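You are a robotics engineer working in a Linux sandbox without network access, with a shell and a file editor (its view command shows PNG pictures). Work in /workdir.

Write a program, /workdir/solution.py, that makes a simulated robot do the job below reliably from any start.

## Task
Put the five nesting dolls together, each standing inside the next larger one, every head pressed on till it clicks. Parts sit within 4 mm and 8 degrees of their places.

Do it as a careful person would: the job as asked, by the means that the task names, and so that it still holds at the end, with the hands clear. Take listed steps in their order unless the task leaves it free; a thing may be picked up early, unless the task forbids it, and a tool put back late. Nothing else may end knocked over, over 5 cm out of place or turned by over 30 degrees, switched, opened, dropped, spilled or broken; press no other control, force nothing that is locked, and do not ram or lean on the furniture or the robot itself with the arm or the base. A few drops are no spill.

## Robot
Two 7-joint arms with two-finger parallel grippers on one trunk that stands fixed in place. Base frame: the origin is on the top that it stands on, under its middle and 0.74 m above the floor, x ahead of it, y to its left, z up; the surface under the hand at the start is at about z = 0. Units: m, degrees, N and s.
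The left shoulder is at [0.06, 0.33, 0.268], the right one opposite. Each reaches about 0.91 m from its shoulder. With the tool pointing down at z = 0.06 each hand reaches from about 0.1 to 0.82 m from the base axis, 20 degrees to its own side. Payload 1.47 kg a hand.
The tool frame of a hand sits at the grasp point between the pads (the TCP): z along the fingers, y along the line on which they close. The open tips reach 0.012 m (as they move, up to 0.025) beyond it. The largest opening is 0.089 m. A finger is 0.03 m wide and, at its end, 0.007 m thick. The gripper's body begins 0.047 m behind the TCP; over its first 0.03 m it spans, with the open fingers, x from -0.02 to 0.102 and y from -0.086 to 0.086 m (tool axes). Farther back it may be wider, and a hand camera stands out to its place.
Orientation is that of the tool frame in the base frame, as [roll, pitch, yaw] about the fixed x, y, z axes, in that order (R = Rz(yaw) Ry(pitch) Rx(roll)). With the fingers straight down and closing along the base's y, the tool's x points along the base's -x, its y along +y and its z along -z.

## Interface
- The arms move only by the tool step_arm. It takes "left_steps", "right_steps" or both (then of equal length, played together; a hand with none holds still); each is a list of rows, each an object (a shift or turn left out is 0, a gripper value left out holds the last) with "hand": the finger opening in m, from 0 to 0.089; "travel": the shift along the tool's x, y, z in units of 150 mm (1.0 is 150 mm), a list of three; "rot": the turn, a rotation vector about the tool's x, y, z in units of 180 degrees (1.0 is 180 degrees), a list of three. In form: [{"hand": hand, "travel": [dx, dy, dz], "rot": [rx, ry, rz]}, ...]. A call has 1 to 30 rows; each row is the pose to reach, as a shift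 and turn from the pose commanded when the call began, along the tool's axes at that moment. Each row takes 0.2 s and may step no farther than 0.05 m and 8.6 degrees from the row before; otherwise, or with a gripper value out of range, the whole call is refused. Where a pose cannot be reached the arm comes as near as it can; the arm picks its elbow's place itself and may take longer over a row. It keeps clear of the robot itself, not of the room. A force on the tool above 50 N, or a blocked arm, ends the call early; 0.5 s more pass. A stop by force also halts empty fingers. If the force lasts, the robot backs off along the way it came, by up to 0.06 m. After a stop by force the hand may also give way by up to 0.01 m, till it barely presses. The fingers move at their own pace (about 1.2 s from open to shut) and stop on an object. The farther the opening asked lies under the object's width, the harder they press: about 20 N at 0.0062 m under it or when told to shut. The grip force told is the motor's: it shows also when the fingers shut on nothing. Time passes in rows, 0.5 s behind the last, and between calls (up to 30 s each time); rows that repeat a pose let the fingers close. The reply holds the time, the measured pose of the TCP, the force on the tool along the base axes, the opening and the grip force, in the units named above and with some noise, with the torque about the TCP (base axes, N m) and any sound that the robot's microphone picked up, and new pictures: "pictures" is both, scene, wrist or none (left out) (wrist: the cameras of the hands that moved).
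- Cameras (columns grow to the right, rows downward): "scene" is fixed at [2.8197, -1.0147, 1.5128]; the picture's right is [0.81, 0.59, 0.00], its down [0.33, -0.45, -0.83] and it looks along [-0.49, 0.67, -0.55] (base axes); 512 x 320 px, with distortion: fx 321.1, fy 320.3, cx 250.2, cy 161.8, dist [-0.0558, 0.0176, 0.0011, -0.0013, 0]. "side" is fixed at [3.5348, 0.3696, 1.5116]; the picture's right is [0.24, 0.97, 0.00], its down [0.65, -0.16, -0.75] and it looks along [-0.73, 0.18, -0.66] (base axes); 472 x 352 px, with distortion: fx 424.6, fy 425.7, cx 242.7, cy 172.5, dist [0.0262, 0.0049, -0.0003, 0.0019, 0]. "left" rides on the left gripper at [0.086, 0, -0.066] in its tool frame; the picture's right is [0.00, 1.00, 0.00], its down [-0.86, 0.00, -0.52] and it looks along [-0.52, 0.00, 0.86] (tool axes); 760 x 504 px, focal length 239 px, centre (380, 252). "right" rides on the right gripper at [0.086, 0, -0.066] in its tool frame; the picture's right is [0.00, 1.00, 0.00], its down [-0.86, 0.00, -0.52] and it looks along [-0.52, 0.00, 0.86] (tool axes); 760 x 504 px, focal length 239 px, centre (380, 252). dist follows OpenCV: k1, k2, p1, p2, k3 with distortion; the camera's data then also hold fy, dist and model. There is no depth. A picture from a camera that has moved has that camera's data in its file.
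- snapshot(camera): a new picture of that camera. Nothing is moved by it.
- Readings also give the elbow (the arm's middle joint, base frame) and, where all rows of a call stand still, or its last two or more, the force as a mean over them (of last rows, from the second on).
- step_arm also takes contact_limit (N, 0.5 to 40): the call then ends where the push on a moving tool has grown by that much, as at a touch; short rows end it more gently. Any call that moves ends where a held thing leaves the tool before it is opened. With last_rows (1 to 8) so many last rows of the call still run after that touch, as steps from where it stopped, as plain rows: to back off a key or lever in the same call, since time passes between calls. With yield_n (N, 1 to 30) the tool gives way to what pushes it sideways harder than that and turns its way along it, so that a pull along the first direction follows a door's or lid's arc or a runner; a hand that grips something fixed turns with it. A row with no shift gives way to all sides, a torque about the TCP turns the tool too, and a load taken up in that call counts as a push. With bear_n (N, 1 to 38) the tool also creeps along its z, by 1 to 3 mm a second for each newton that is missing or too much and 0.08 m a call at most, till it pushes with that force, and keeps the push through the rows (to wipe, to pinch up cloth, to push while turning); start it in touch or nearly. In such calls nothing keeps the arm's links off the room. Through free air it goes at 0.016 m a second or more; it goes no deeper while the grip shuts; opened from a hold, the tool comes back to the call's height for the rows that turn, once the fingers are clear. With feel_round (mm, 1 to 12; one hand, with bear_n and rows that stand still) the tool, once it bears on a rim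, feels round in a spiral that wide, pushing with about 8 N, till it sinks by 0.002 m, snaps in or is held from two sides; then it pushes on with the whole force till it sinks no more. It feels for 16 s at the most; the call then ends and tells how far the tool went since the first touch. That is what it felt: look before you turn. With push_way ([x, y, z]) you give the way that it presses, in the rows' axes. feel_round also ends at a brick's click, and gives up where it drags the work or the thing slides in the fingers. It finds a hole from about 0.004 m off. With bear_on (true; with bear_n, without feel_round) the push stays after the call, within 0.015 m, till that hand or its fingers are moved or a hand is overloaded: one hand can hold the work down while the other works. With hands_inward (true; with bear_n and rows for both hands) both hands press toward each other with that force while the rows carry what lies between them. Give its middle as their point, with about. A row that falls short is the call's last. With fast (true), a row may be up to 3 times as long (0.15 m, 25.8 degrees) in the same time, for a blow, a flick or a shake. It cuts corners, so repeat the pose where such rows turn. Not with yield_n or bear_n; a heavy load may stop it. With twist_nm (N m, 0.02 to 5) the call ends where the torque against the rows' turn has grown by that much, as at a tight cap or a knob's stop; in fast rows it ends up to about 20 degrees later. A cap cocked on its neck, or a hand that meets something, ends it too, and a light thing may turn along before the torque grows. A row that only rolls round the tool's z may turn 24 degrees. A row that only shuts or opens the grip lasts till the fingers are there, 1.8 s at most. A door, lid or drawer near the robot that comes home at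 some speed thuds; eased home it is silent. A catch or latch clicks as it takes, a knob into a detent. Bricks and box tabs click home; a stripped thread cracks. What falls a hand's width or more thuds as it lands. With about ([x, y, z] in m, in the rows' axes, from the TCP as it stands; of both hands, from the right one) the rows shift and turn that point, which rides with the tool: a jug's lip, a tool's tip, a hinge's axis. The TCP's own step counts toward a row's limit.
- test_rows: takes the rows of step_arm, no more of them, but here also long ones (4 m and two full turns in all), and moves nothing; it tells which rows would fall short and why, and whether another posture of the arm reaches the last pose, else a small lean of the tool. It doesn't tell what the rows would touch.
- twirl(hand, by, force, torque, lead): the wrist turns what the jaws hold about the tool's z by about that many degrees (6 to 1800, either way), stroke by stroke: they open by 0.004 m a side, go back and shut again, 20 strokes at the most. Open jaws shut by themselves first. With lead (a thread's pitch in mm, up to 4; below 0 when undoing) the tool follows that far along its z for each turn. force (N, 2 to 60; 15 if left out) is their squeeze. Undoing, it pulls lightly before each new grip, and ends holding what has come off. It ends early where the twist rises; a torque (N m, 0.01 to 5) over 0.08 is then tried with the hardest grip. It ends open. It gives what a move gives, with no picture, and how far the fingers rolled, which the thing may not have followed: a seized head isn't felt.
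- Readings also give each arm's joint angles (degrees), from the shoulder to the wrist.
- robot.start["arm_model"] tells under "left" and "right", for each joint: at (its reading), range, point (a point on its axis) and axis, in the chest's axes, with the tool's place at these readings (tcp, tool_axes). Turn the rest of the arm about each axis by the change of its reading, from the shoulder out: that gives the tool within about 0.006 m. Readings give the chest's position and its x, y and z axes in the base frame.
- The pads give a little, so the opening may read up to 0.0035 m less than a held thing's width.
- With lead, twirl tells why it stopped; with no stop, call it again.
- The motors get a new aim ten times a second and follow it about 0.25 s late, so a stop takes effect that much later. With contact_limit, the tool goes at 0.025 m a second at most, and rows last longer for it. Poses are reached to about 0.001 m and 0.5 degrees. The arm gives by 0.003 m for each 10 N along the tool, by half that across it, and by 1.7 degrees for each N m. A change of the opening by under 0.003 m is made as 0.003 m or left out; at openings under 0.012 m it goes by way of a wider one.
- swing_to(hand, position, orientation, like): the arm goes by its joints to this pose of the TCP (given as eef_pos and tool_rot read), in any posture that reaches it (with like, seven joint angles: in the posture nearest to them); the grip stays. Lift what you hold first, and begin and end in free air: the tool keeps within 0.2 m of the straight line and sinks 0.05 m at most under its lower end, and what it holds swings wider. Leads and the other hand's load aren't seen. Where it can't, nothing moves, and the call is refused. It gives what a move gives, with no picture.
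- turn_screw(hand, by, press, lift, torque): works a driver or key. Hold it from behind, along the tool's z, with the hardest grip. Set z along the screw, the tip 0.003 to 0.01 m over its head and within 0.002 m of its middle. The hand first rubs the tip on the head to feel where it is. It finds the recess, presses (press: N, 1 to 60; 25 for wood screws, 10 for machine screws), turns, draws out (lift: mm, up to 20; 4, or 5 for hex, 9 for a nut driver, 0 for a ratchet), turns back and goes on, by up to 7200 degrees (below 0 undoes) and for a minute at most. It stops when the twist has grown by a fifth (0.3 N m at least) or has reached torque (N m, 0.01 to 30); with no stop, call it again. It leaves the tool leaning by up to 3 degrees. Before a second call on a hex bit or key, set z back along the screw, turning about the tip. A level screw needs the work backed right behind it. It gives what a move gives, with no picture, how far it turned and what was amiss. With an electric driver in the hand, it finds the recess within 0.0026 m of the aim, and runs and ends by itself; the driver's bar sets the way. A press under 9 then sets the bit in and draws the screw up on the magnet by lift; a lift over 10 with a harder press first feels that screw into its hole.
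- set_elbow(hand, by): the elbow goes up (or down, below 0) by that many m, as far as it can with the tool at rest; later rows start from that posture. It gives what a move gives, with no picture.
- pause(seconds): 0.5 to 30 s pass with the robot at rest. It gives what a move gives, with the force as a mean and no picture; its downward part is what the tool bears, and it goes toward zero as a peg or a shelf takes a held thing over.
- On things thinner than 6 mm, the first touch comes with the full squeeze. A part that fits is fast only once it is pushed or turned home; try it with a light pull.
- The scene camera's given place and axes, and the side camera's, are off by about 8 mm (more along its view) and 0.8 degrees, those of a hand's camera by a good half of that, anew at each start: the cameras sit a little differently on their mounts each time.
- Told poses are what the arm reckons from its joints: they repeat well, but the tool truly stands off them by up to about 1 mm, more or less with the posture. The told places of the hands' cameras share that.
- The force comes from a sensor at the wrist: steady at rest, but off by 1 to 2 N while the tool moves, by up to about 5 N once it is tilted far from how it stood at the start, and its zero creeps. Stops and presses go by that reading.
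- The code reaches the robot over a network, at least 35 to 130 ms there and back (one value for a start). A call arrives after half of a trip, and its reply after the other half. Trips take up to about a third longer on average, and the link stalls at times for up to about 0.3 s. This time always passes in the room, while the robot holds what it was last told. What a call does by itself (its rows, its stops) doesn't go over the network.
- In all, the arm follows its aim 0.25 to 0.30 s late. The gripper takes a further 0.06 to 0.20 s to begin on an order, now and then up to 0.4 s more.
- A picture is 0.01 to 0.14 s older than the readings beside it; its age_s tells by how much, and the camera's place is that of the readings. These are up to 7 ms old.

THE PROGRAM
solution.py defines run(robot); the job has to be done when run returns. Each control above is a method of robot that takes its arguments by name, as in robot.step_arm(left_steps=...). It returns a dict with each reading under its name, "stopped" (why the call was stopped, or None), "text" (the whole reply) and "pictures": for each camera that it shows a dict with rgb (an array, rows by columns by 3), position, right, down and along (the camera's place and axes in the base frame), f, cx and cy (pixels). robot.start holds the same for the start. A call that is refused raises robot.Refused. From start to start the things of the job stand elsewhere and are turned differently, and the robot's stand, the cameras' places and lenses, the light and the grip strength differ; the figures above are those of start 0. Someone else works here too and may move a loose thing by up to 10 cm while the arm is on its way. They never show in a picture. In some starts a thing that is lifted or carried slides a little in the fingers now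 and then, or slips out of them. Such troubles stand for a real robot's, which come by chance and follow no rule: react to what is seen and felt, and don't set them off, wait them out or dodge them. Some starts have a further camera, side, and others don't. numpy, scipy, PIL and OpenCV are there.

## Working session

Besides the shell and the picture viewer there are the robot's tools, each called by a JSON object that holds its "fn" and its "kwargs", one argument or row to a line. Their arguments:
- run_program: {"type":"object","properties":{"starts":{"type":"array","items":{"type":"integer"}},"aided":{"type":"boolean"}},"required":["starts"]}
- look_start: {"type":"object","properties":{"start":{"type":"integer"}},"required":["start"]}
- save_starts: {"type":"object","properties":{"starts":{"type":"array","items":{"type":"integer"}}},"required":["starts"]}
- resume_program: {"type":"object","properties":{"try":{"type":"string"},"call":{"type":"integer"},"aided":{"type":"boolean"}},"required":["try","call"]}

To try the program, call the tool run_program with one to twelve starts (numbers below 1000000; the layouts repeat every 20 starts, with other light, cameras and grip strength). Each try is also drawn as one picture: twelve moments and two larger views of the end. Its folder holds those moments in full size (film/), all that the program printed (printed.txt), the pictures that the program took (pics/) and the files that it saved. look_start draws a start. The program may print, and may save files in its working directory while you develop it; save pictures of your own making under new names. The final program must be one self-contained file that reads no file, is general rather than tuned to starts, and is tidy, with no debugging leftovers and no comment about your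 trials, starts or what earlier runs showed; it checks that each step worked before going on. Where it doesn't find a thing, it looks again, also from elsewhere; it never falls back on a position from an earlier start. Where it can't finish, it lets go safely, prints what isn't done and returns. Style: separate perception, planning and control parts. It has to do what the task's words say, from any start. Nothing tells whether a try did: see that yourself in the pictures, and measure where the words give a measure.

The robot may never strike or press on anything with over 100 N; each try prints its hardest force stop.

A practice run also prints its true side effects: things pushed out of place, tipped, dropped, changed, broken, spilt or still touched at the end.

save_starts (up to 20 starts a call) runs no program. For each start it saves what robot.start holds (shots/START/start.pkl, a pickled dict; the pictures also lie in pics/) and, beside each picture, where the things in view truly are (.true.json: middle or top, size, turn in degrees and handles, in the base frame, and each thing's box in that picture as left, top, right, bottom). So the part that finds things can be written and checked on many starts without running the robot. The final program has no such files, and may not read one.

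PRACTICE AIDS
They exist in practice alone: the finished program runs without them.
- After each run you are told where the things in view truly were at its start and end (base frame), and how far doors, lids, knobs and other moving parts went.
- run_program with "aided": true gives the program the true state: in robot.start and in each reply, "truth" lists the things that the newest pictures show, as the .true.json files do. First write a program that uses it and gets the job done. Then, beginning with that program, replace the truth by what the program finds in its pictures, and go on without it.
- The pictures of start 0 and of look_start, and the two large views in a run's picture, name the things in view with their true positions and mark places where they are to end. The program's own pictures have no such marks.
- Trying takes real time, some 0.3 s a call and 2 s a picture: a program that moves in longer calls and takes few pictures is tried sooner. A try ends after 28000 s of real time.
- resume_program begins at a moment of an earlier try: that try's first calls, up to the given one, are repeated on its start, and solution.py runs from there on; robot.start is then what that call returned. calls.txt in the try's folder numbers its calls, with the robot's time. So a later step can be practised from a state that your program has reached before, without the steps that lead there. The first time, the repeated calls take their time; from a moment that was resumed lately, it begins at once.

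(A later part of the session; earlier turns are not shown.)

```bash
cd /workdir && ls && ls runs && wc -l dev/*.py && head -c 9000 runs/008_start13/log.txt
```

```text
__pycache__
build.sh
dev
mont.py
pics
runs
shots
solution.py
start0
tr.py
v
002_start0
003_start0
004_start2
005_start22
006_start0
006_start14
006_start15
006_start19
006_start7
006_start9
007_start10
008_start13
    39 dev/col.py
  1687 dev/core.py
    67 dev/lib0.py
    14 dev/lv.py
   317 dev/p1_model.py
   509 dev/p2_perception.py
   298 dev/p3_planning.py
   563 dev/p4_control.py
    68 dev/p9_debug.py
    17 dev/rect.py
    32 dev/shapefit.py
    22 dev/t1.py
     7 dev/t2.py
     8 dev/t3.py
  3648 total
#0 use right
#11    find_all -> missing []#0 board <[ 393.8 -115.7    7. ] h135 l0>
        red skirt[400.2 -95.3  36.7] t0.5 (err[-2.8 -3.3  0.7] T0)
        red head[244.6  31.9  43.3] t0.3 (err[-4.4 -3.1  0.3] T0)
        blue skirt[ 488.1 -303.8   28.2] t1.2 (err[-2.9 -2.8 -0.8] T0)
        blue head[368.2  47.7  33.7] t6.2 (err[-4.8 -1.3 -0.3] T0)
        green skirt[282.6 145.8  22.6] t16.2 (err[-2.4 -4.2  1.6] T16)
        green head[ 549.9 -255.1   26.1] t1.7 (err[-3.1 -3.1 -0.9] T0)
        yellow skirt[ 545.3 -163.6   18.9] t4.5 (err[-3.7 -2.6 -1.1] T0)
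        yellow head[ 437.9 -210.1   22. ] t2.8 (err[-2.1 -3.1  1. ] T0)
        orange doll[ 473.7 -145.9   23. ] t1.7 (err[-3.3 -2.9  1. ] T0)
#29 survey []#4
#29    find_all -> missing []#0 board <[ 392.5 -115.6    7. ] h135 l0>
        red skirt[403.2 -92.6  36.3] t0.4 (err[ 0.2 -0.6  0.3] T0)
        red head[247.6  35.1  42.4] t0.7 (err[-1.4  0.1 -0.6] T0)
        blue skirt[ 490.8 -300.3   29.4] t0.8 (err[-0.2  0.7  0.4] T0)
        blue head[372.7  49.3  34.1] t1.7 (err[-0.3  0.3  0.1] T0)
        green skirt[285.2 149.   20.4] t16.4 (err[ 0.2 -1.  -0.6] T16)
        green head[ 552.1 -251.6   27.6] t1.2 (err[-0.9  0.4  0.6] T0)
        yellow skirt[ 547.8 -160.9   19.5] t4.4 (err[-1.2  0.1 -0.5] T0)
        yellow head[ 440.5 -207.1   22.3] t3.6 (err[ 0.5 -0.1  1.3] T0)
        orange doll[ 476.4 -143.1   23. ] t1.0 (err[-0.6 -0.1  1. ] T0)
#29 use right
#29 inspect yellow skirt
#35    find_one -> yellow skirt[ 548.4 -161.6   19.1] t0.2 (err[-0.6 -0.6 -0.9] T0)
    displaced [red skirt]#1
#35    find_one -> None
#35 survey
#44    find_all -> missing []#0 board <[ 393.  -115.4    7. ] h135 l0>
        red skirt[402.6 -92.2  35.9] t0.9 (err[-0.4 -0.2 -0.1] T0)
        red head[247.8  35.   42.3] t0.8 (err[-1.2  0.  -0.7] T0)
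        blue skirt[ 490.9 -300.4   29.7] t0.8 (err[-0.1  0.6  0.7] T0)
        blue head[373.7  48.6  34.4] t2.0 (err[ 0.7 -0.4  0.4] T0)
        green skirt[285.7 148.5  21.1] t16.5 (err[ 0.7 -1.5  0.1] T16)
        green head[ 552.1 -251.1   28.4] t2.5 (err[-0.9  0.9  1.4] T0)
        yellow skirt[ 548.1 -160.9   19.6] t3.7 (err[-0.9  0.1 -0.4] T0)
        yellow head[ 440.8 -207.5   22.2] t1.3 (err[ 0.8 -0.5  1.2] T0)
        orange doll[ 476.5 -143.3   23. ] t1.2 (err[-0.5 -0.3  1. ] T0)
#50    find_one -> yellow skirt[ 547.8 -161.9   18.9] t1.8 (err[-1.2 -0.9 -1.1] T0)
    displaced [red skirt]#1
#50    find_one -> None
#50 survey
#59    find_all -> missing []#0 board <[ 393.1 -115.6    7. ] h135 l0>
        red skirt[402.6 -92.   35.6] t0.9 (err[-0.4 -0.  -0.4] T0)
        red head[247.6  35.1  42.1] t0.8 (err[-1.4  0.1 -0.9] T0)
        blue skirt[ 491.  -300.7   29.3] t0.7 (err[0.  0.3 0.3] T0)
        blue head[373.6  48.8  34.3] t1.5 (err[ 0.6 -0.2  0.3] T0)
        green skirt[285.2 149.1  19.9] t16.3 (err[ 0.2 -0.9 -1.1] T16)
        green head[ 552.4 -251.7   27.6] t1.6 (err[-0.6  0.3  0.6] T0)
        yellow skirt[ 548.3 -161.    19.2] t4.0 (err[-0.7 -0.  -0.8] T0)
        yellow head[ 440.8 -207.6   21.8] t1.8 (err[ 0.8 -0.6  0.8] T0)
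        orange doll[ 476.5 -143.3   22.6] t1.9 (err[-0.5 -0.3  0.6] T0)
#65    find_one -> yellow skirt[ 586.5 -231.7   19.1] t2.4 (err[-0.5 -0.7 -0.9] T0)
    displaced [red skirt]#1
#65    find_one -> None
#65 survey
#74    find_all -> missing []#0 board <[ 393.4 -115.9    7. ] h135 l0>
        red skirt[402.5 -92.1  35.6] t1.0 (err[-0.5 -0.1 -0.4] T0)
        red head[247.7  35.2  41.7] t1.1 (err[-1.3  0.2 -1.3] T0)
        blue skirt[ 491.  -300.3   29.7] t0.9 (err[-0.   0.7  0.7] T0)
        blue head[373.6  48.9  33.6] t1.6 (err[ 0.6 -0.1 -0.4] T0)
        green skirt[285.3 149.   20.5] t16.4 (err[ 0.3 -1.  -0.5] T16)
        green head[ 552.3 -251.4   27.9] t2.9 (err[-0.7  0.6  0.9] T0)
        yellow skirt[ 586.3 -230.8   19.6] t1.7 (err[-0.7  0.2 -0.4] T0)
        yellow head[ 440.9 -207.6   21.8] t1.4 (err[ 0.9 -0.6  0.8] T0)
        orange doll[ 476.7 -143.5   22.4] t1.2 (err[-0.3 -0.5  0.4] T0)
!! Looking again: the yellow skirt doesn't stay where it was seen.
#74 recover
#75 survey
#84    find_all -> missing []#0 board <[ 393.2 -115.7    7. ] h135 l0>
        red skirt[402.5 -92.   36.1] t0.8 (err[-0.5 -0.   0.1] T0)
        red head[246.9  35.1  41.3] t0.9 (err[-2.1  0.1 -1.7] T0)
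        blue skirt[ 490.8 -301.1   28.7] t0.9 (err[-0.2 -0.1 -0.3] T0)
        blue head[373.   49.4  34. ] t1.5 (err[-0.   0.4 -0. ] T0)
        green skirt[285.2 149.2  20.2] t16.6 (err[ 0.2 -0.8 -0.8] T16)
        green head[ 552.3 -251.7   27.2] t1.5 (err[-0.7  0.3  0.2] T0)
        yellow skirt[ 586.4 -231.4   18.9] t1.7 (err[-0.6 -0.4 -1.1] T0)
        yellow head[ 440.5 -207.6   21.6] t1.5 (err[ 0.5 -0.6  0.6] T0)
        orange doll[ 476.3 -143.2   22.6] t1.6 (err[-0.7 -0.2  0.6] T0)
#84 use right
#84 inspect yellow skirt
#90    find_one -> yellow skirt[ 586.2 -231.3   19.2] t0.8 (err[-0.8 -0.3 -0.8] T0)
#92 inspect orange doll
#98    find_one -> orange doll[ 475.8 -144.1   20.5] t6.4 (err[-1.2 -1.1 -1.5] T0)
#99 pick orange doll[ 475.8 -144.1   20.5] t6.4 (err[-1.2 -1.1 -1.5] T0) grip(p0 foot[ 0.   0.  44.8]) <[ 473.6 -146.6   50.1] h19 l6>
#106 stand_in yellow skirt
#110    check_load -> grip(p0 foot[ 1.1  0.1 44.3]) orange doll[ 586.6 -231.1   58.9] t0.6 (err[-0.4 -1.1 -0.1] T5)
#110    check_skirt -> yellow skirt[ 586.5 -231.5   19.2] t0.8 (err[-0.5 -0.5 -0.8] T0)
#113    check_load -> grip(p0 foot[ 1.1  0.1 44.3]) orange doll[ 586.4 -231.4   49.5] t0.6 (err[-0.6 -0.4 -0.5] T5)
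#113    check_skirt -> yellow skirt[ 586.7 -231.3   19.2] t0.8 (err[-0.3 -0.3 -0.8] T0)
#115 release
#117 use right
#117 inspect yellow skirt
#123    find_one -> yellow skirt[ 414.9 -106.7   65.4] t60.5 (err[-172.1  124.3   45.4] T0)
#129    find_one -> None
#129 survey
#138    find_all -> missing []#0 board <[ 393.3 -115.8    7. ] h135 l0>
        red skirt[402.6 -92.2  36.3] t0.7 (err[-0.4 -0.2  0.3] T0)
        red head[247.6  35.   42.1] t0.9 (err[-1.4 -0.  -0.9] T0)
        blue skirt[ 491.  -300.3   29.7] t0.9 (err[-0.   0.7  0.7] T0)
        blue head[373.6  48.6  34.8] t1.4 (err[ 0.6 -0.4  0.8] T0)
        green skirt[285.7 148.7  20.7] t16.2 (err[ 0.7 -1.3 -0.3] T16)
        green head[ 552.1 -250.9   28.4] t1.3 (err[-0.9  1.1  1.4] T0)
        yellow skirt[ 586.2 -231.2   20. ] t0.5 (err[-0.8 -0.2  0. ] T0)
        yellow head[ 440.8 -207.4   22.2] t1.5 (err[ 0.8 -0.4  1.2] T0)
        orange doll[ 587.2 -231.4   30.5] t49.3 (err[ 1.2 -0.4  4.5] T0)
#144    find_one -> yellow skirt[ 423.7 -104.3   69.9] t57.2 (err[-163.3  126.7   49.9] T0)
!! Looking again: the yellow skirt doesn't stay where it was seen.
#144 recover
#145 survey
#154    find_all -> missing []#0 board <[ 393.3 -115.8    7. ] h135 l0>
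        red skirt[402.3 -92.   35.5] t1.1 (err[-0.7  0.  -0.5] T0)
        red head[246.9  35.1  41.6] t1.0 (err[-2.1  0.1 -1.4] T0)
        blue skirt[ 490.9 -300.9   28.9] t0.9 (err[-0.1  0.1 -0.1] T0)
        blue head[373.4  48.9  33.9] t1.6 (err[ 0.4 -0.1 -0.1] T0)
        green skirt[284.9 149.2  20.1] t16.3 (err[-0.1 -0.8 -0.9] T16)
        green head[ 553.1 -253.3   25.6] t3.3 (err[ 0.1 -1.3 -1.4] T0)
        yellow skirt[ 588.3 -234.3   14.1] t69.4 (err[ 1.3 -3.3 -5.9] T0)
        yellow head[ 440.7 -207.8   21.4] t1.6 (err[ 0.7 -0.8  0.4] T0)
        orange doll[ 589.8 -228.6   34.1] t98.5 (err[3.8 2.4 8.1] T0)
#154 use right
#154 inspect yellow skirt
#160    find_one -> yellow skirt[ 586.8 -231.1   19.7] t5.5 (err[-0.2 -0.1 -0.3] T0)
    displaced [blue skirt,yellow head]#2
#160    find_one -> None
#160 survey
#169    find_all -> missing []#0 board <[ 393.2 -115.7    7. ] h135 l0>
        red skirt[402.3 -92.1  35.7] t1.0 (err[-0.7 -0.1 -0.3] T0)
        red head[247.4  35.2  42.1] t0.9 (err[-1.6  0.2 -0.9] T0)
        blue skirt[ 490.7 -300.8   29. ] t1.0 (err[-0.3  0.2 -0. ] T0)
        blue head[373.2  48.9  34. ] t1.3 (err[ 0.2 -0.1  0. ] T0)
        green skirt[285.5 148.9  21. ] t16.4 (err[ 0.5 -1.1 -0. ] T16)
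        green head[ 552.3 -251.7   27.1] t0.1 (err[-0.7  0.3  0.1] T0)
        yellow skirt[ 588.4 -233.3   15.4] t68.5 (err[ 1.4 -2.3 -4.6] T0)
        yellow head[ 440.7 -207.9   21.4] t1.6 (err[ 0.7 -0.9  0.4] T0)
        orange doll[ 589.  -228.    32.5] t90.4 (err[3.  3.  6.5] T0)
#175    find_one -> yellow skirt[ 586.4 -231.3   18.6] t7.9 (err[-0.6 -0.3 -1.4] T0)
    displaced [blue skirt,yellow head]#2
#175    find_one -> None
#175 survey
#184    find_all -> missing []#0 board <[ 393.2 -115.7    7. ] h135 l0>
        red skirt[402.5 -92.3  36.1] t0.3 (err[-0.5 -0.3  0.1] T0)
        red head[247.3  35.2  42.1] t0.6 (err[-1.7  0.2 -0.9] T0)
        blue skirt[ 490.7 -300.4   29.2] t0.8 (err[-0.3  0.6  0.2] T0)
        blue head[372.5  49.3  33.8] t1.9 (err[-0.5  0.3 -0.2] T0)
        green skirt[284.6 149.5  19.6] t16.1 (err[-0.4 -0.5 -1.4] T16)
        green head[ 552.1 -251.3   27.6] t2.8 (err[-0.9  0.7  0.6] T0)
        yellow skirt[ 588.  -232.2   17.9] t70.8 (err[ 1.  -1.2 -2.1] T0)
```

```bash
cd /workdir && cat dev/p1_model.py dev/p2_perception.py | head -c 29000
```

```text
"""Puts five nesting dolls together, from the smallest outward.

Models:      the shapes of the dolls, of the hand and of the arms.
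Perception:  finds the pieces in the hand cameras' pictures and calibrates those cameras.
Planning:    chooses grasps, places to set down and low, clear ways.
Control:     moves the arms, checks every step and decides anew from what it sees.
"""
import copy
import functools
import itertools
from dataclasses import dataclass

import cv2
import numpy as np
from scipy import ndimage, optimize
from scipy.spatial.transform import Rotation, Slerp

# ======================================================================================
# Models
# ======================================================================================

UP = np.array([0.0, 0.0, 1.0])

# The dolls, smallest first: colour, largest radius and height when closed.
COLOURS = ("orange", "yellow", "green", "blue", "red")
RADII = (0.0091, 0.0143, 0.0195, 0.02475, 0.030)
HEIGHTS = (0.030, 0.048, 0.069, 0.0935, 0.123)
# Their common outline: (share of the height, share of the largest radius).
OUTLINE = np.array([
    (0.0, 0.76), (0.035, 0.80), (0.1, 0.885), (0.2, 0.96), (0.3, 0.99), (0.38, 1.0), (0.45, 0.993),
    (0.51, 0.968), (0.56, 0.905), (0.62, 0.785), (0.68, 0.712), (0.74, 0.695), (0.81, 0.687),
    (0.88, 0.606), (0.94, 0.45), (0.98, 0.255), (1.0, 0.0)])
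FOOT_BAND, BELLY, SEAM, NECK, DOME = 0.035, 0.37, 0.42, 0.685, 0.78  # shares of the height
LIP_HEIGHT, LEDGE, CHAMFER, WALL, FLOOR = 0.0051, 0.0015, 0.0013, 0.0033, 0.004
BOARD_SIZE, BOARD_TOP = np.array([0.5, 0.22]), 0.007
PAINT, WOOD, HOLE, DARK = range(4)


def unit(v):
    return v / np.maximum(np.linalg.norm(v, axis=-1, keepdims=True), 1e-12)


def turn(axis, degrees):
    return Rotation.from_rotvec(np.asarray(axis, float) * np.radians(degrees)).as_matrix()


def angle_between(a, b):
    return float(np.degrees(np.arccos(np.clip(a @ b, -1, 1))))


def turn_onto(a, b):
    """The smallest rotation that takes the direction a to b."""
    return turn(unit(np.cross(a, b)), angle_between(a, b))


def level(degrees):
    """The level direction with that bearing."""
    return np.array([np.cos(np.radians(degrees)), np.sin(np.radians(degrees)), 0.0])


def bearing(v):
    return float(np.degrees(np.arctan2(v[1], v[0])))


def wrap(degrees):
    return (degrees + 180) % 360 - 180


def frames_along(axes):
    """Rotation matrices whose third columns are the given axes."""
    helper = np.where(np.abs(axes[..., 2:]) < 0.8, UP, level(0))
    x = unit(np.cross(helper, axes))
    return np.stack([x, np.cross(axes, x), axes], -1)


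def revolve(rz, count):
    """Turns (radius, height) pairs round the z axis: an array of pairs by count by 3."""
    phi = np.arange(count) * 2 * np.pi / count
    r, z = rz[:, :1], rz[:, 1:]
    return np.stack([r * np.cos(phi), r * np.sin(phi), z + 0 * phi], -1)


class Shape:
    """A skirt, a head or a closed doll: a solid of revolution, with z upward from its foot."""

    def __init__(self, size, kind):
        self.size, self.kind = size, kind
        self.name = f"{COLOURS[size]} {kind}"
        self.radius, self.full_height = RADII[size], HEIGHTS[size]
        self.first_share = SEAM if kind == "head" else 0.0
        self.bands, self.rings = self._make_bands()
        self.outline = np.vstack([points for _, points in self.bands])
        self.height = self.outline[:, 1].max()
        self.bound = np.hypot(self.radius, self.height / 2)
        self.wall = np.vstack([p for _, p in self.bands if p[-1, 1] > p[0, 1]])
        self.mesh = self._make_mesh()
        self.patches = self._make_patches()
        self.lying_tilt = min(range(70, 121, 2), key=self.rest_height)

    def z_at(self, share):
        return (share - self.first_share) * self.full_height

    def radius_at(self, z):
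        return np.interp(z, self.wall[:, 1], self.wall[:, 0])

    def rest_height(self, tilt):
        """Height of the middle over the lowest point, with the axis that far from upright."""
        r, z = self.outline.T
        return np.max(r * np.sin(np.radians(tilt)) + (self.height / 2 - z) * np.cos(np.radians(tilt)))

    def _side(self, low, high):
        shares = [low, *(s for s in OUTLINE[:, 0] if low < s < high), high]
        return np.array([(self.radius * np.interp(s, *OUTLINE.T), self.z_at(s)) for s in shares])

    def _make_bands(self):
        """The smooth bands (material, outline) and the sharp rings (material, rz, normal, outward)."""
        seam = self._side(SEAM, 1.0)[0]
        r, z = seam
        foot = self._side(0.0, FOOT_BAND)
        base = [(DARK, [(0, 0), foot[0]]), (DARK, foot)]
        if self.kind == "head":
            mouth = (r - LEDGE, 0)
            bands = [(HOLE, [(0, 0), mouth]), (WOOD, [mouth, seam]), (PAINT, self._side(SEAM, 1.0))]
            rings = [(HOLE, mouth, [(0, -1)], (1, 0)), (PAINT, seam, [(0, -1), (1, 0)], (0, -1))]
        elif self.kind == "skirt":
            top = z + LIP_HEIGHT
            lip = [seam, (r - LEDGE, z), (r - LEDGE, top - 1.5 * CHAMFER), (r - LEDGE - CHAMFER, top),
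                   (r - WALL, top)]
            bands = [*base, (PAINT, self._side(FOOT_BAND, SEAM)),
                     *((WOOD, pair) for pair in zip(lip, lip[1:])), (HOLE, [lip[-1], (0, top)])]
            rings = [(HOLE, lip[-1], [(0, 1)], (1, 0)), (PAINT, seam, [(0, 1), (1, 0)], (0, 1))]
        else:
            bands, rings = [*base, (PAINT, self._side(FOOT_BAND, 1.0))], []
        return [(material, np.array(points, float)) for material, points in bands], rings

    def _sample_bands(self, spacing):
        """For each band: its material, evenly spaced outline points and their normals."""
        for material, points in self.bands:
            run = np.r_[0, np.cumsum(np.linalg.norm(np.diff(points, axis=0), axis=1))]
            at = np.linspace(0, run[-1], int(np.ceil(run[-1] / spacing)) + 1)
            rz = np.stack([np.interp(at, run, column) for column in points.T], 1)
            yield material, rz, unit(np.gradient(rz, axis=0))[:, ::-1] * (1, -1)

    def _make_mesh(self):
        """A grid of surface points with normals and materials, to find the contour on."""
        bands = list(self._sample_bands(self.radius / 8))
        return (revolve(np.vstack([rz for _, rz, _ in bands]), 48),
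                revolve(np.vstack([normals for _, _, normals in bands]), 48),
                np.concatenate([np.full(len(rz), material) for material, rz, _ in bands]))

    def _make_patches(self):
        """Small surface patches (place from the middle, normal times area, material)."""
        places, areas, materials = [], [], []
        spacing = self.radius / 4
        for material, rz, _ in self._sample_bands(spacing):
            for a, b in zip(rz, rz[1:]):
                middle = (a + b) / 2 - (0, self.height / 2)
                girth = 2 * np.pi * middle[0]
                count = int(np.ceil(girth / spacing))
                places.append(revolve(middle[None], count)[0])
                areas.append(revolve((b - a)[None, ::-1] * (1, -1) * girth / count, count)[0])
                materials += [material] * count
        return np.vstack(places), np.vstack(areas), np.array(materials)


SHAPES = {(size, kind): Shape(size, kind) for size in range(len(COLOURS))
          for kind in (("doll", "skirt", "head") if size else ("doll",))}


@dataclass(frozen=True, eq=False)
class Pose:
    """A rigid frame: its origin and the matrix whose columns are its axes."""
    at: np.ndarray
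    axes: np.ndarray

    def to_world(self, points):
        return points @ self.axes.T + self.at

    def to_local(self, points):
        return (points - self.at) @ self.axes

    def then(self, local):
        return Pose(self.to_world(local.at), self.axes @ local.axes)

    def inverse(self):
        return Pose(-self.at @ self.axes, self.axes.T)

    def shifted(self, by):
        return Pose(self.at + by, self.axes)


@dataclass(frozen=True, eq=False)
class Piece:
    """A shape somewhere: its middle and the direction from its foot to its top."""
    shape: Shape
    middle: np.ndarray
    axis: np.ndarray

    @property
    def foot(self):
        return self.middle - self.axis * self.shape.height / 2

    @property
    def tilt(self):
        return angle_between(self.axis, UP)

    @property
    def lowest(self):
        return self.middle[2] - self.shape.rest_height(self.tilt)

    @property
    def highest(self):
        return self.middle[2] + self.shape.rest_height(180 - self.tilt)

    def point_at(self, share):
        return self.foot + self.axis * self.shape.z_at(share)

    def carried_by(self, pose):
        return Piece(self.shape, pose.to_world(self.middle), pose.axes @ self.axis)

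    def gap_to(self, points):
        """About how far the points are outside the piece, taken as solid."""
        offsets = points - self.foot
        z = offsets @ self.axis
        r = np.sqrt(np.maximum(np.sum(offsets ** 2, -1) - z ** 2, 0))
        aside, beyond = r - self.shape.radius_at(z), np.maximum(-z, z - self.shape.height)
        return np.where((aside > 0) & (beyond > 0), np.hypot(aside, beyond), np.maximum(aside, beyond))

    def surface(self):
        return Pose(self.middle, frames_along(self.axis)).to_world(self.shape.patches[0])


def standing(shape, foot, axis=UP):
    return Piece(shape, foot + axis * shape.height / 2, axis)


def seated(shape, skirt):
    """Where a head, or the next smaller doll, belongs on or in the skirt."""
    height = skirt.shape.z_at(SEAM) if shape.kind == "head" else FLOOR
    return standing(shape, skirt.foot + skirt.axis * height, skirt.axis)


def board_depth(board, points):
    """How far the points lie inside the board's edge, seen from above; negative outside."""
    return np.min(BOARD_SIZE / 2 - np.abs(board.to_local(points)[..., :2]), -1)


def ground_height(board, points):
    return BOARD_TOP * (board_depth(board, points) > 0)


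MAX_OPENING, PAD_HALF_WIDTH = 0.089, 0.015


def tip_reach(opening):
    """How far the fingertips stand beyond the TCP: they swing on links 55 mm long."""
    return np.sqrt(0.055 ** 2 - (opening / 2 - 0.009) ** 2) - 0.030


def finger_boxes(opening):
    """The fingers and their links as boxes (x, y and z ranges) in the tool frame."""
    tip, inner = tip_reach(opening), opening / 2
    steps = ((0.0, 0.014, 0.007), (0.014, 0.042, 0.014), (0.042, 0.052, 0.022), (0.052, 0.062, 0.033),
             (0.062, 0.088, 0.046))
    return [((-0.016, 0.016), sorted((side * inner, side * (inner + thickness))), (tip - far, tip - near))
            for near, far, thickness in steps for side in (-1, 1)]


PALM_BOX = ((-0.028, 0.028), (-0.052, 0.052), (-0.075, -0.047))
REAR_BOXES = [((-0.039, 0.039), (-0.050, 0.050), (-0.170, -0.075)),   # housing
              ((-0.062, -0.039), (-0.018, 0.018), (-0.125, -0.083)),  # plug
              ((0.039, 0.072), (-0.015, 0.015), (-0.130, -0.092)),    # camera bracket
              ((0.072, 0.108), (-0.022, 0.022), (-0.104, -0.066))]    # camera


def box_points(box, spacing):
    """Points over the faces of a box, at most that far apart."""
    ticks = [np.linspace(low, high, int(np.ceil((high - low) / spacing)) + 1) for low, high in box]
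    grid = np.stack(np.meshgrid(*ticks, indexing="ij"), -1)
    outer = np.ones(grid.shape[:3], bool)
    outer[1:-1, 1:-1, 1:-1] = False
    return grid[outer]


@functools.lru_cache(maxsize=None)
def _hand_points(millimetres):
    return np.vstack([box_points(box, 0.008) for box in finger_boxes(millimetres / 1000)]
                     + [box_points(box, 0.015) for box in [PALM_BOX, *REAR_BOXES]])


def hand_points(opening):
    """Points over the whole hand, in the tool frame."""
    return _hand_points(round(opening * 1000))


WRIST_BACK = 0.247  # from the TCP back to the wrist's middle
WRIST_POINTS = revolve(np.array([(0.045, -0.19), (0.085, -0.205), (0.12, -0.22)]), 36).reshape(-1, 3)


def tool_down(heading):
    """Tool axes with the fingers straight down and the camera toward that bearing."""
    return turn(UP, heading) @ np.diag([1.0, -1.0, -1.0])


def lean_of(pose):
    """The rotation vector (degrees) that leans a tool from straight down to this pose."""
    return unit(np.cross(-UP, pose.axes[:, 2])) * angle_between(-UP, pose.axes[:, 2])


def heading_of(pose):
    return bearing(turn(lean_of(pose), -1) @ pose.axes[:, 0])


def wrist_of(pose):
    return pose.at - WRIST_BACK * pose.axes[:, 2]


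# ======================================================================================
# Perception
# ======================================================================================

# After white balance: hue, how far it may be off, and the saturation from which it counts.
PAINT_TONES = ((18, 7, 0.52), (41, 6.5, 0.48), (135, 40, 0.22), (222, 26, 0.28), (0, 9, 0.42))
WOOD_TONE, CREAM_TONE, BOARD_TONE = (31.5, 6.5, 0.27), (39, 8, 0.2), (20, 16, 0.18)
WORK_AREA = np.array([(-0.15, -0.62), (0.9, 0.62)])
GOOD_MATCH = 0.25


def ramp(x, low, high):
    return np.clip((x - low) / (high - low), 0, 1)


def white_balanced(rgb):
    """The picture scaled so that its bright, pale parts (the table top) are 1, 1, 1."""
    pixels = rgb[::4, ::4].reshape(-1, 3).astype(float)
    pixels = pixels[(pixels.max(1) < 250) & (pixels.min(1) > 0.6 * pixels.max(1))]
    brightness = pixels.sum(1)
    white = np.median(pixels[brightness >= 0.75 * np.percentile(brightness, 97)], 0)
    return (rgb / white).astype(np.float32)


class Mount:
    """How a hand camera sits in the tool frame: its told pose, and a correction along its own axes."""

    def __init__(self, picture, tool):
        axes = np.array([picture["right"], picture["down"], picture["along"]]).T
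        self.told = Pose(tool.to_local(picture["position"]), Rotation.from_matrix(tool.axes.T @ axes).as_matrix())
        self.correction, self.pose = np.zeros(6), self.told

    def correct(self, step):
        self.correction = self.correction + step
        self.pose = self.told.then(Pose(self.correction[:3], Rotation.from_rotvec(self.correction[3:]).as_matrix()))


class View:
    """One picture of a hand camera, with the colours in it sorted."""

    def __init__(self, picture, mount, tool, opening):
        self.focal, self.centre = picture["f"], np.array([picture["cx"], picture["cy"]]) - 0.5
        self.mount, self.tool = mount, tool
        self.image = cv2.GaussianBlur(white_balanced(picture["rgb"]), (0, 0), 0.7)
        hue, saturation, value = cv2.split(cv2.cvtColor(self.image, cv2.COLOR_RGB2HSV))
        saturation = saturation * value / (value + 0.02)
        lit = ramp(saturation * value, 0.02, 0.045)

        def share(tone, spread, least):
            return (lit * ramp(-np.abs(wrap(hue - tone)), -1.25 * spread, -0.75 * spread)
                    * ramp(saturation, least - 0.06, least + 0.06))

        self.paints = [share(*tone) for tone in PAINT_TONES]
        unpainted = np.clip(1 - sum(self.paints), 0, 1)
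        self.wood = np.maximum(share(*WOOD_TONE), share(*CREAM_TONE)) * unpainted
        self.plain = unpainted - self.wood
        brightest = cv2.dilate(value * self.wood, np.ones((15, 15))) + 1e-3
        self.hollow = self.wood * (1 - ramp(value / brightest, 0.55, 0.8) * ramp(saturation, 0.55, 0.42))
        self.board = self.plain * (share(*BOARD_TONE) - ramp(saturation, 0.2, 0.12) * ramp(value, 0.2, 0.4))
        self.open = self._open_pixels(opening)

    @property
    def camera(self):
        return self.tool.then(self.mount.pose)

    def _open_pixels(self, opening):
        """1 where the hand itself doesn't block the view."""
        mask = np.zeros(self.wood.shape, np.uint8)
        mask[1:-1, 1:-1] = 1
        for box in finger_boxes(opening) + [PALM_BOX]:
            corners = self.project(np.array(list(itertools.product(*box))))
            cv2.fillConvexPoly(mask, cv2.convexHull(corners.astype(np.int32)), 0)
        return cv2.erode(mask, np.ones((3, 3))).astype(np.float32)

    def around(self, piece):
        """The same view with the piece blanked out."""
        view = copy.copy(self)
        view.open = self.open.copy()
        hull = cv2.convexHull(self.project(piece.surface()).astype(np.int32))
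        cv2.fillConvexPoly(view.open, hull, 0)
        cv2.polylines(view.open, [hull], True, 0, 5)
        return view

    def project(self, points):
        local = self.camera.to_local(points)
        return self.centre + self.focal * local[..., :2] / np.maximum(local[..., 2:], 1e-3)

    def ray(self, pixel):
        return unit(self.camera.axes @ np.r_[(pixel - self.centre) / self.focal, 1])

    @staticmethod
    def sample(image, pixels):
        """The image at a two-dimensional array of pixels; 0 outside it."""
        return cv2.remap(image, np.clip(pixels, -9, 9999).astype(np.float32), None, cv2.INTER_LINEAR)

    def evidence(self, size):
        """Per pixel and material, how much it speaks for a doll of that size being there."""
        paint = self.paints[size]
        return np.dstack([paint - 0.8 * self.plain + 0.3 * self.wood - 0.6 * self.hollow,
                          0.8 * self.wood - 0.4 * self.hollow - 0.4 * self.plain - 0.3 * paint,
                          self.hollow - 0.8 * self.plain - paint,
                          -0.7 * paint - 0.3 * self.wood]) * self.open[..., None]


class Matcher:
    """Scores poses of one doll's pieces by the colours that they would cover."""

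    def __init__(self, size, views):
        self.size, self.views, self.cup = size, views, None
        self.evidence = [view.evidence(size) for view in views]

    def within(self, skirt):
        """A matcher for what is in that skirt, and so partly hidden by its wall."""
        matcher = copy.copy(self)
        matcher.cup = skirt
        return matcher

    def _over_the_rim(self, points, sight):
        mouth = self.cup.foot + self.cup.axis * self.cup.shape.height
        below = (mouth - points) @ self.cup.axis
        crossing = points + sight * (below / np.maximum(sight @ self.cup.axis, 1e-6))[..., None]
        return (below < 0) | (np.linalg.norm(crossing - mouth, axis=-1) < self.cup.shape.radius - WALL)

    def _cover(self, shape, middles, axes):
        """For each view: the pixels of the patches, the areas they show and the evidence there."""
        places, areas, materials = shape.patches
        turned = frames_along(axes).transpose(0, 2, 1)
        points, normals = places @ turned + middles[:, None], areas @ turned
        for view, evidence in zip(self.views, self.evidence):
            sight = view.camera.at - points
            shown = np.maximum(np.einsum("ijk,ijk->ij", sight, normals), 0)
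            shown *= view.focal ** 2 / np.einsum("ijk,ijk->ij", sight, sight) ** 1.5
            if self.cup:
                shown *= self._over_the_rim(points, sight)
            pixels = view.project(points)
            yield view, pixels, shown, view.sample(evidence, pixels)[:, np.arange(len(places)), materials]

    def scores(self, shape, middles, axes):
        return sum((shown * votes).sum(1) for _, _, shown, votes in self._cover(shape, middles, axes))

    def quality(self, piece, others=()):
        """The mean evidence over what can be seen of the piece, and the share that can be seen."""
        total = seen = whole = 1e-9
        for view, pixels, shown, votes in self._cover(piece.shape, piece.middle[None], piece.axis[None]):
            shown = shown * (piece.shape.patches[2] != DARK)
            clear = shown * ~hidden(piece.surface(), view.camera.at, others)
            total += np.sum(clear * votes)
            seen += np.sum(clear * view.sample(view.open, pixels))
            whole += np.sum(shown)
        return total / max(seen, 20.0), seen / whole

    def spots(self):
        """Sight lines (origin, direction) through the larger blobs of the doll's paint."""
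        found = []
        for view in self.views:
            mask = (view.paints[self.size] * view.open > 0.5).astype(np.uint8)
            mask = cv2.morphologyEx(mask, cv2.MORPH_OPEN, np.ones((2, 2)))
            _, _, stats, centres = cv2.connectedComponentsWithStats(
                cv2.morphologyEx(mask, cv2.MORPH_CLOSE, np.ones((5, 5))))
            origin = view.camera.at
            for area, centre in zip(stats[1:, cv2.CC_STAT_AREA], centres[1:]):
                ray = view.ray(centre)
                if area < 8 or ray[2] > -0.25:
                    continue
                distance = (0.02 - origin[2]) / ray[2]
                place = origin + distance * ray
                slant = ray @ view.camera.axes[:, 2]
                extent = area * slant ** 3 * (distance / view.focal / RADII[self.size]) ** 2
                if 0.1 < extent < 12 and np.all((place[:2] > WORK_AREA[0]) & (place[:2] < WORK_AREA[1])):
                    found.append((extent, place, origin, ray))
        kept = []
        for spot in sorted(found, key=lambda spot: -spot[0]):
            if all(np.linalg.norm(spot[1] - other[1]) > 0.8 * RADII[self.size] for other in kept):
                kept.append(spot)
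        return [spot[2:] for spot in kept[:12]]

    def search(self, shape, origin, ray, ground):
        """Likely poses of the shape near a sight line, resting at about that height."""
        steps = np.linspace(-0.8, 0.8, 5) * shape.radius
        shifts = np.array(list(itertools.product(steps, steps, [0])))
        starts = []
        for tilt, headings in ((0, 1), (180, 1), (shape.lying_tilt, 12)):
            middles = origin + ray * (ground + shape.rest_height(tilt) - origin[2]) / ray[2] + shifts
            for heading in np.arange(headings) * 360 / headings:
                axis = turn(level(heading), tilt) @ UP
                scores = self.scores(shape, middles, axis[None])
                starts.append((scores.max(), Piece(shape, middles[scores.argmax()], axis)))
        best = [starts[0]] + sorted(starts[1:], key=lambda start: -start[0])[:3]
        return [self.climb(piece) for score, piece in best if score > 0]

    def climb(self, piece, reach=0.3):
        """Improves a pose by a shrinking random search; reach is in radii and in radians."""
        random = np.random.default_rng(0)
        shape, middle, axis = piece.shape, piece.middle, piece.axis
        for spread in reach * 0.78 ** np.arange(9):
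            middles = middle + random.normal(0, spread * shape.radius, (48, 3)) * (0.7, 0.7, 0.4)
            axes = unit(axis + random.normal(0, spread, (48, 3)))
            middles[0], axes[0] = middle, axis
            best = np.argsort(-self.scores(shape, middles, axes))[:5]
            middle, axis = middles[best].mean(0), unit(axes[best].mean(0))
        return Piece(shape, middle, axis)

    def score(self, piece):
        return self.scores(piece.shape, piece.middle[None], piece.axis[None])[0]


def hidden(points, eye, pieces):
    """Which points have one of the pieces between them and the eye."""
    rays = unit(eye - points)
    blocked = np.zeros(len(points), bool)
    for piece in pieces:
        along = np.sum((piece.middle - points) * rays, 1)
        near = np.linalg.norm(points + rays * along[:, None] - piece.middle, axis=1) < piece.shape.bound
        if near.any():
            steps = along[near, None] + np.linspace(-1, 1, 24) * piece.shape.bound
            gaps = piece.gap_to(points[near, None] + steps[..., None] * rays[near, None])
            blocked[near] |= np.any((gaps < -0.0004) & (steps > 0.001), 1)
    return blocked


def overlap(a, b):
    """Whether two pieces would take the same room, other than as a doll's parts nest."""
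    if np.linalg.norm(a.middle - b.middle) > a.shape.bound + b.shape.bound:
        return False
    return max(np.mean(a.gap_to(b.surface()) < -0.002), np.mean(b.gap_to(a.surface()) < -0.002)) > 0.12


def model_edges(piece, eye):
    """The edges that the piece shows: points, outward directions across the sight, material inside."""
    frame = Pose(piece.foot, frames_along(piece.axis))
    eye = frame.to_local(eye)
    points, normals, materials = piece.shape.mesh
    facing = np.sum((eye - points) * normals, -1)
    materials = np.broadcast_to(materials[:, None], facing.shape)
    edges = []
    for direction in (0, 1):
        facing2, points2, normals2, materials2 = (
            np.roll(array, -1, direction) for array in (facing, points, normals, materials))
        crossing = facing * facing2 < 0
        crossing[-1] = False
        share = (facing[crossing] / (facing - facing2)[crossing])[:, None]
        edges.append((points[crossing] * (1 - share) + points2[crossing] * share,
                      unit(normals[crossing] * (1 - share) + normals2[crossing] * share),
                      np.where(facing > 0, materials, materials2)[crossing]))
    for material, place, faces, outward in piece.shape.rings:
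        ring, outward, *faces = revolve(np.array([place, outward, *faces], float), 64)
        shown = np.all([np.sum(unit(eye - ring) * face, 1) > 0.1 for face in faces], 0)
        across = unit(np.cross(np.cross(UP, ring), eye - ring))
        across *= np.sign(np.sum(across * outward, 1))[:, None]
        edges.append((ring[shown], across[shown], np.full(shown.sum(), material)))
    points, across, materials = (np.concatenate(column) for column in zip(*edges))
    keep = materials != DARK
    return frame.to_world(points[keep]), across[keep] @ frame.axes.T, materials[keep]


def measure_edges(piece, view, others, reach):
    """Seeks the piece's edges up to `reach` pixels from where they are expected.

    Returns the model points, their directions (in pixels per metre) and the offsets found (pixels).
    """
    eye = view.camera.at
    points, across, materials = model_edges(piece, eye)
    shown = ~hidden(points, eye, [piece, *others]) & (view.camera.to_local(points)[:, 2] > 0.02)
    if not shown.any():
        return np.zeros((0, 3)), np.zeros((0, 3)), np.zeros(0)
    points, across, materials = points[shown], across[shown], materials[shown, None]
    pixels = view.project(points)
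    slope = (view.project(points + 1e-4 * across) - pixels) / 1e-4
    steps = np.arange(-reach - 2, reach + 2.1, 0.5)
    lines = pixels[:, None] + steps[:, None] * unit(slope)[:, None]
    colours = view.sample(view.image, lines)
    change = np.linalg.norm(colours[:, 5:-3] - colours[:, 3:-5], axis=2)
    inside = np.select([materials == PAINT, materials == WOOD],
                       [view.sample(view.paints[piece.shape.size], lines), view.sample(view.wood, lines)],
                       -2 * np.log(colours.sum(2) + 0.03))
    fitting = ramp(inside[:, :-8] - inside[:, 8:], 0.0, 0.4)
    fitting = ndimage.maximum_filter1d(fitting, 3, axis=1)
    fitting *= ndimage.minimum_filter1d(view.sample(view.open, lines), 7, axis=1)[:, 4:-4] > 0.99
    before, here, after = change[:, :-2], change[:, 1:-1], change[:, 2:]
    offsets = steps[5:-5]
    merit = (here >= before) & (here > after) & (here > 0.012)
    merit = merit * np.sqrt(here) * fitting[:, 1:-1] * np.exp(-0.5 * (offsets / reach) ** 2)
    best = np.arange(len(points)), merit.argmax(1)
    fine = 0.25 * (after - before)[best] / np.maximum((2 * here - before - after)[best], 1e-6)
    found = (merit[best] > 0) & (fitting[:, 1:-1][best] > 0.5)
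    across = across * np.linalg.norm(slope, axis=1, keepdims=True)
    return points[found], across[found], (offsets[best[1]] + fine)[found]


def motion_rows(points, across, pivot):
    """How edge offsets change with a small shift, and a small turn about the pivot."""
    return np.hstack([across, np.cross(points - pivot, across)])


def edge_weights(offsets, reach):
    return 1 / (1 + (offsets / (0.25 * reach)) ** 2)


def nudged(piece, step):
    return Piece(piece.shape, piece.middle + step[:3], Rotation.from_rotvec(step[3:]).apply(piece.axis))


def stiffness(shift, degrees, axes=np.eye(3)):
    """The weight of a pose that is trusted to about that shift and turn, along the given axes."""
    both = np.kron(np.eye(2), axes)
    spread = np.r_[np.broadcast_to(shift, 3), np.broadcast_to(np.radians(degrees), 3)]
    return both @ np.diag(spread ** -2.0) @ both.T


def fit_piece(piece, views, others=(), trust=None, reaches=(5, 4, 3, 2, 2, 2)):
    """Fits a pose to the edges in the views; `trust` ties it to the pose that it starts from."""
    trust = stiffness(0.01, 20) if trust is None else trust
    moved = np.zeros(6)
    for reach in reaches:
        normal, pull = trust.copy(), -trust @ moved
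        for view in views:
            points, across, offsets = measure_edges(piece, view, others, reach)
            rows = motion_rows(points, across, piece.middle)
            weighted = rows.T * edge_weights(offsets, reach)
            normal += weighted @ rows
            pull += weighted @ offsets
        step = np.linalg.solve(normal, pull)
        moved += step
        piece = nudged(piece, step)
    return piece


def calibrate(mount, pieces, views):
    """Fits the camera's mount and the pieces together, to vi
```

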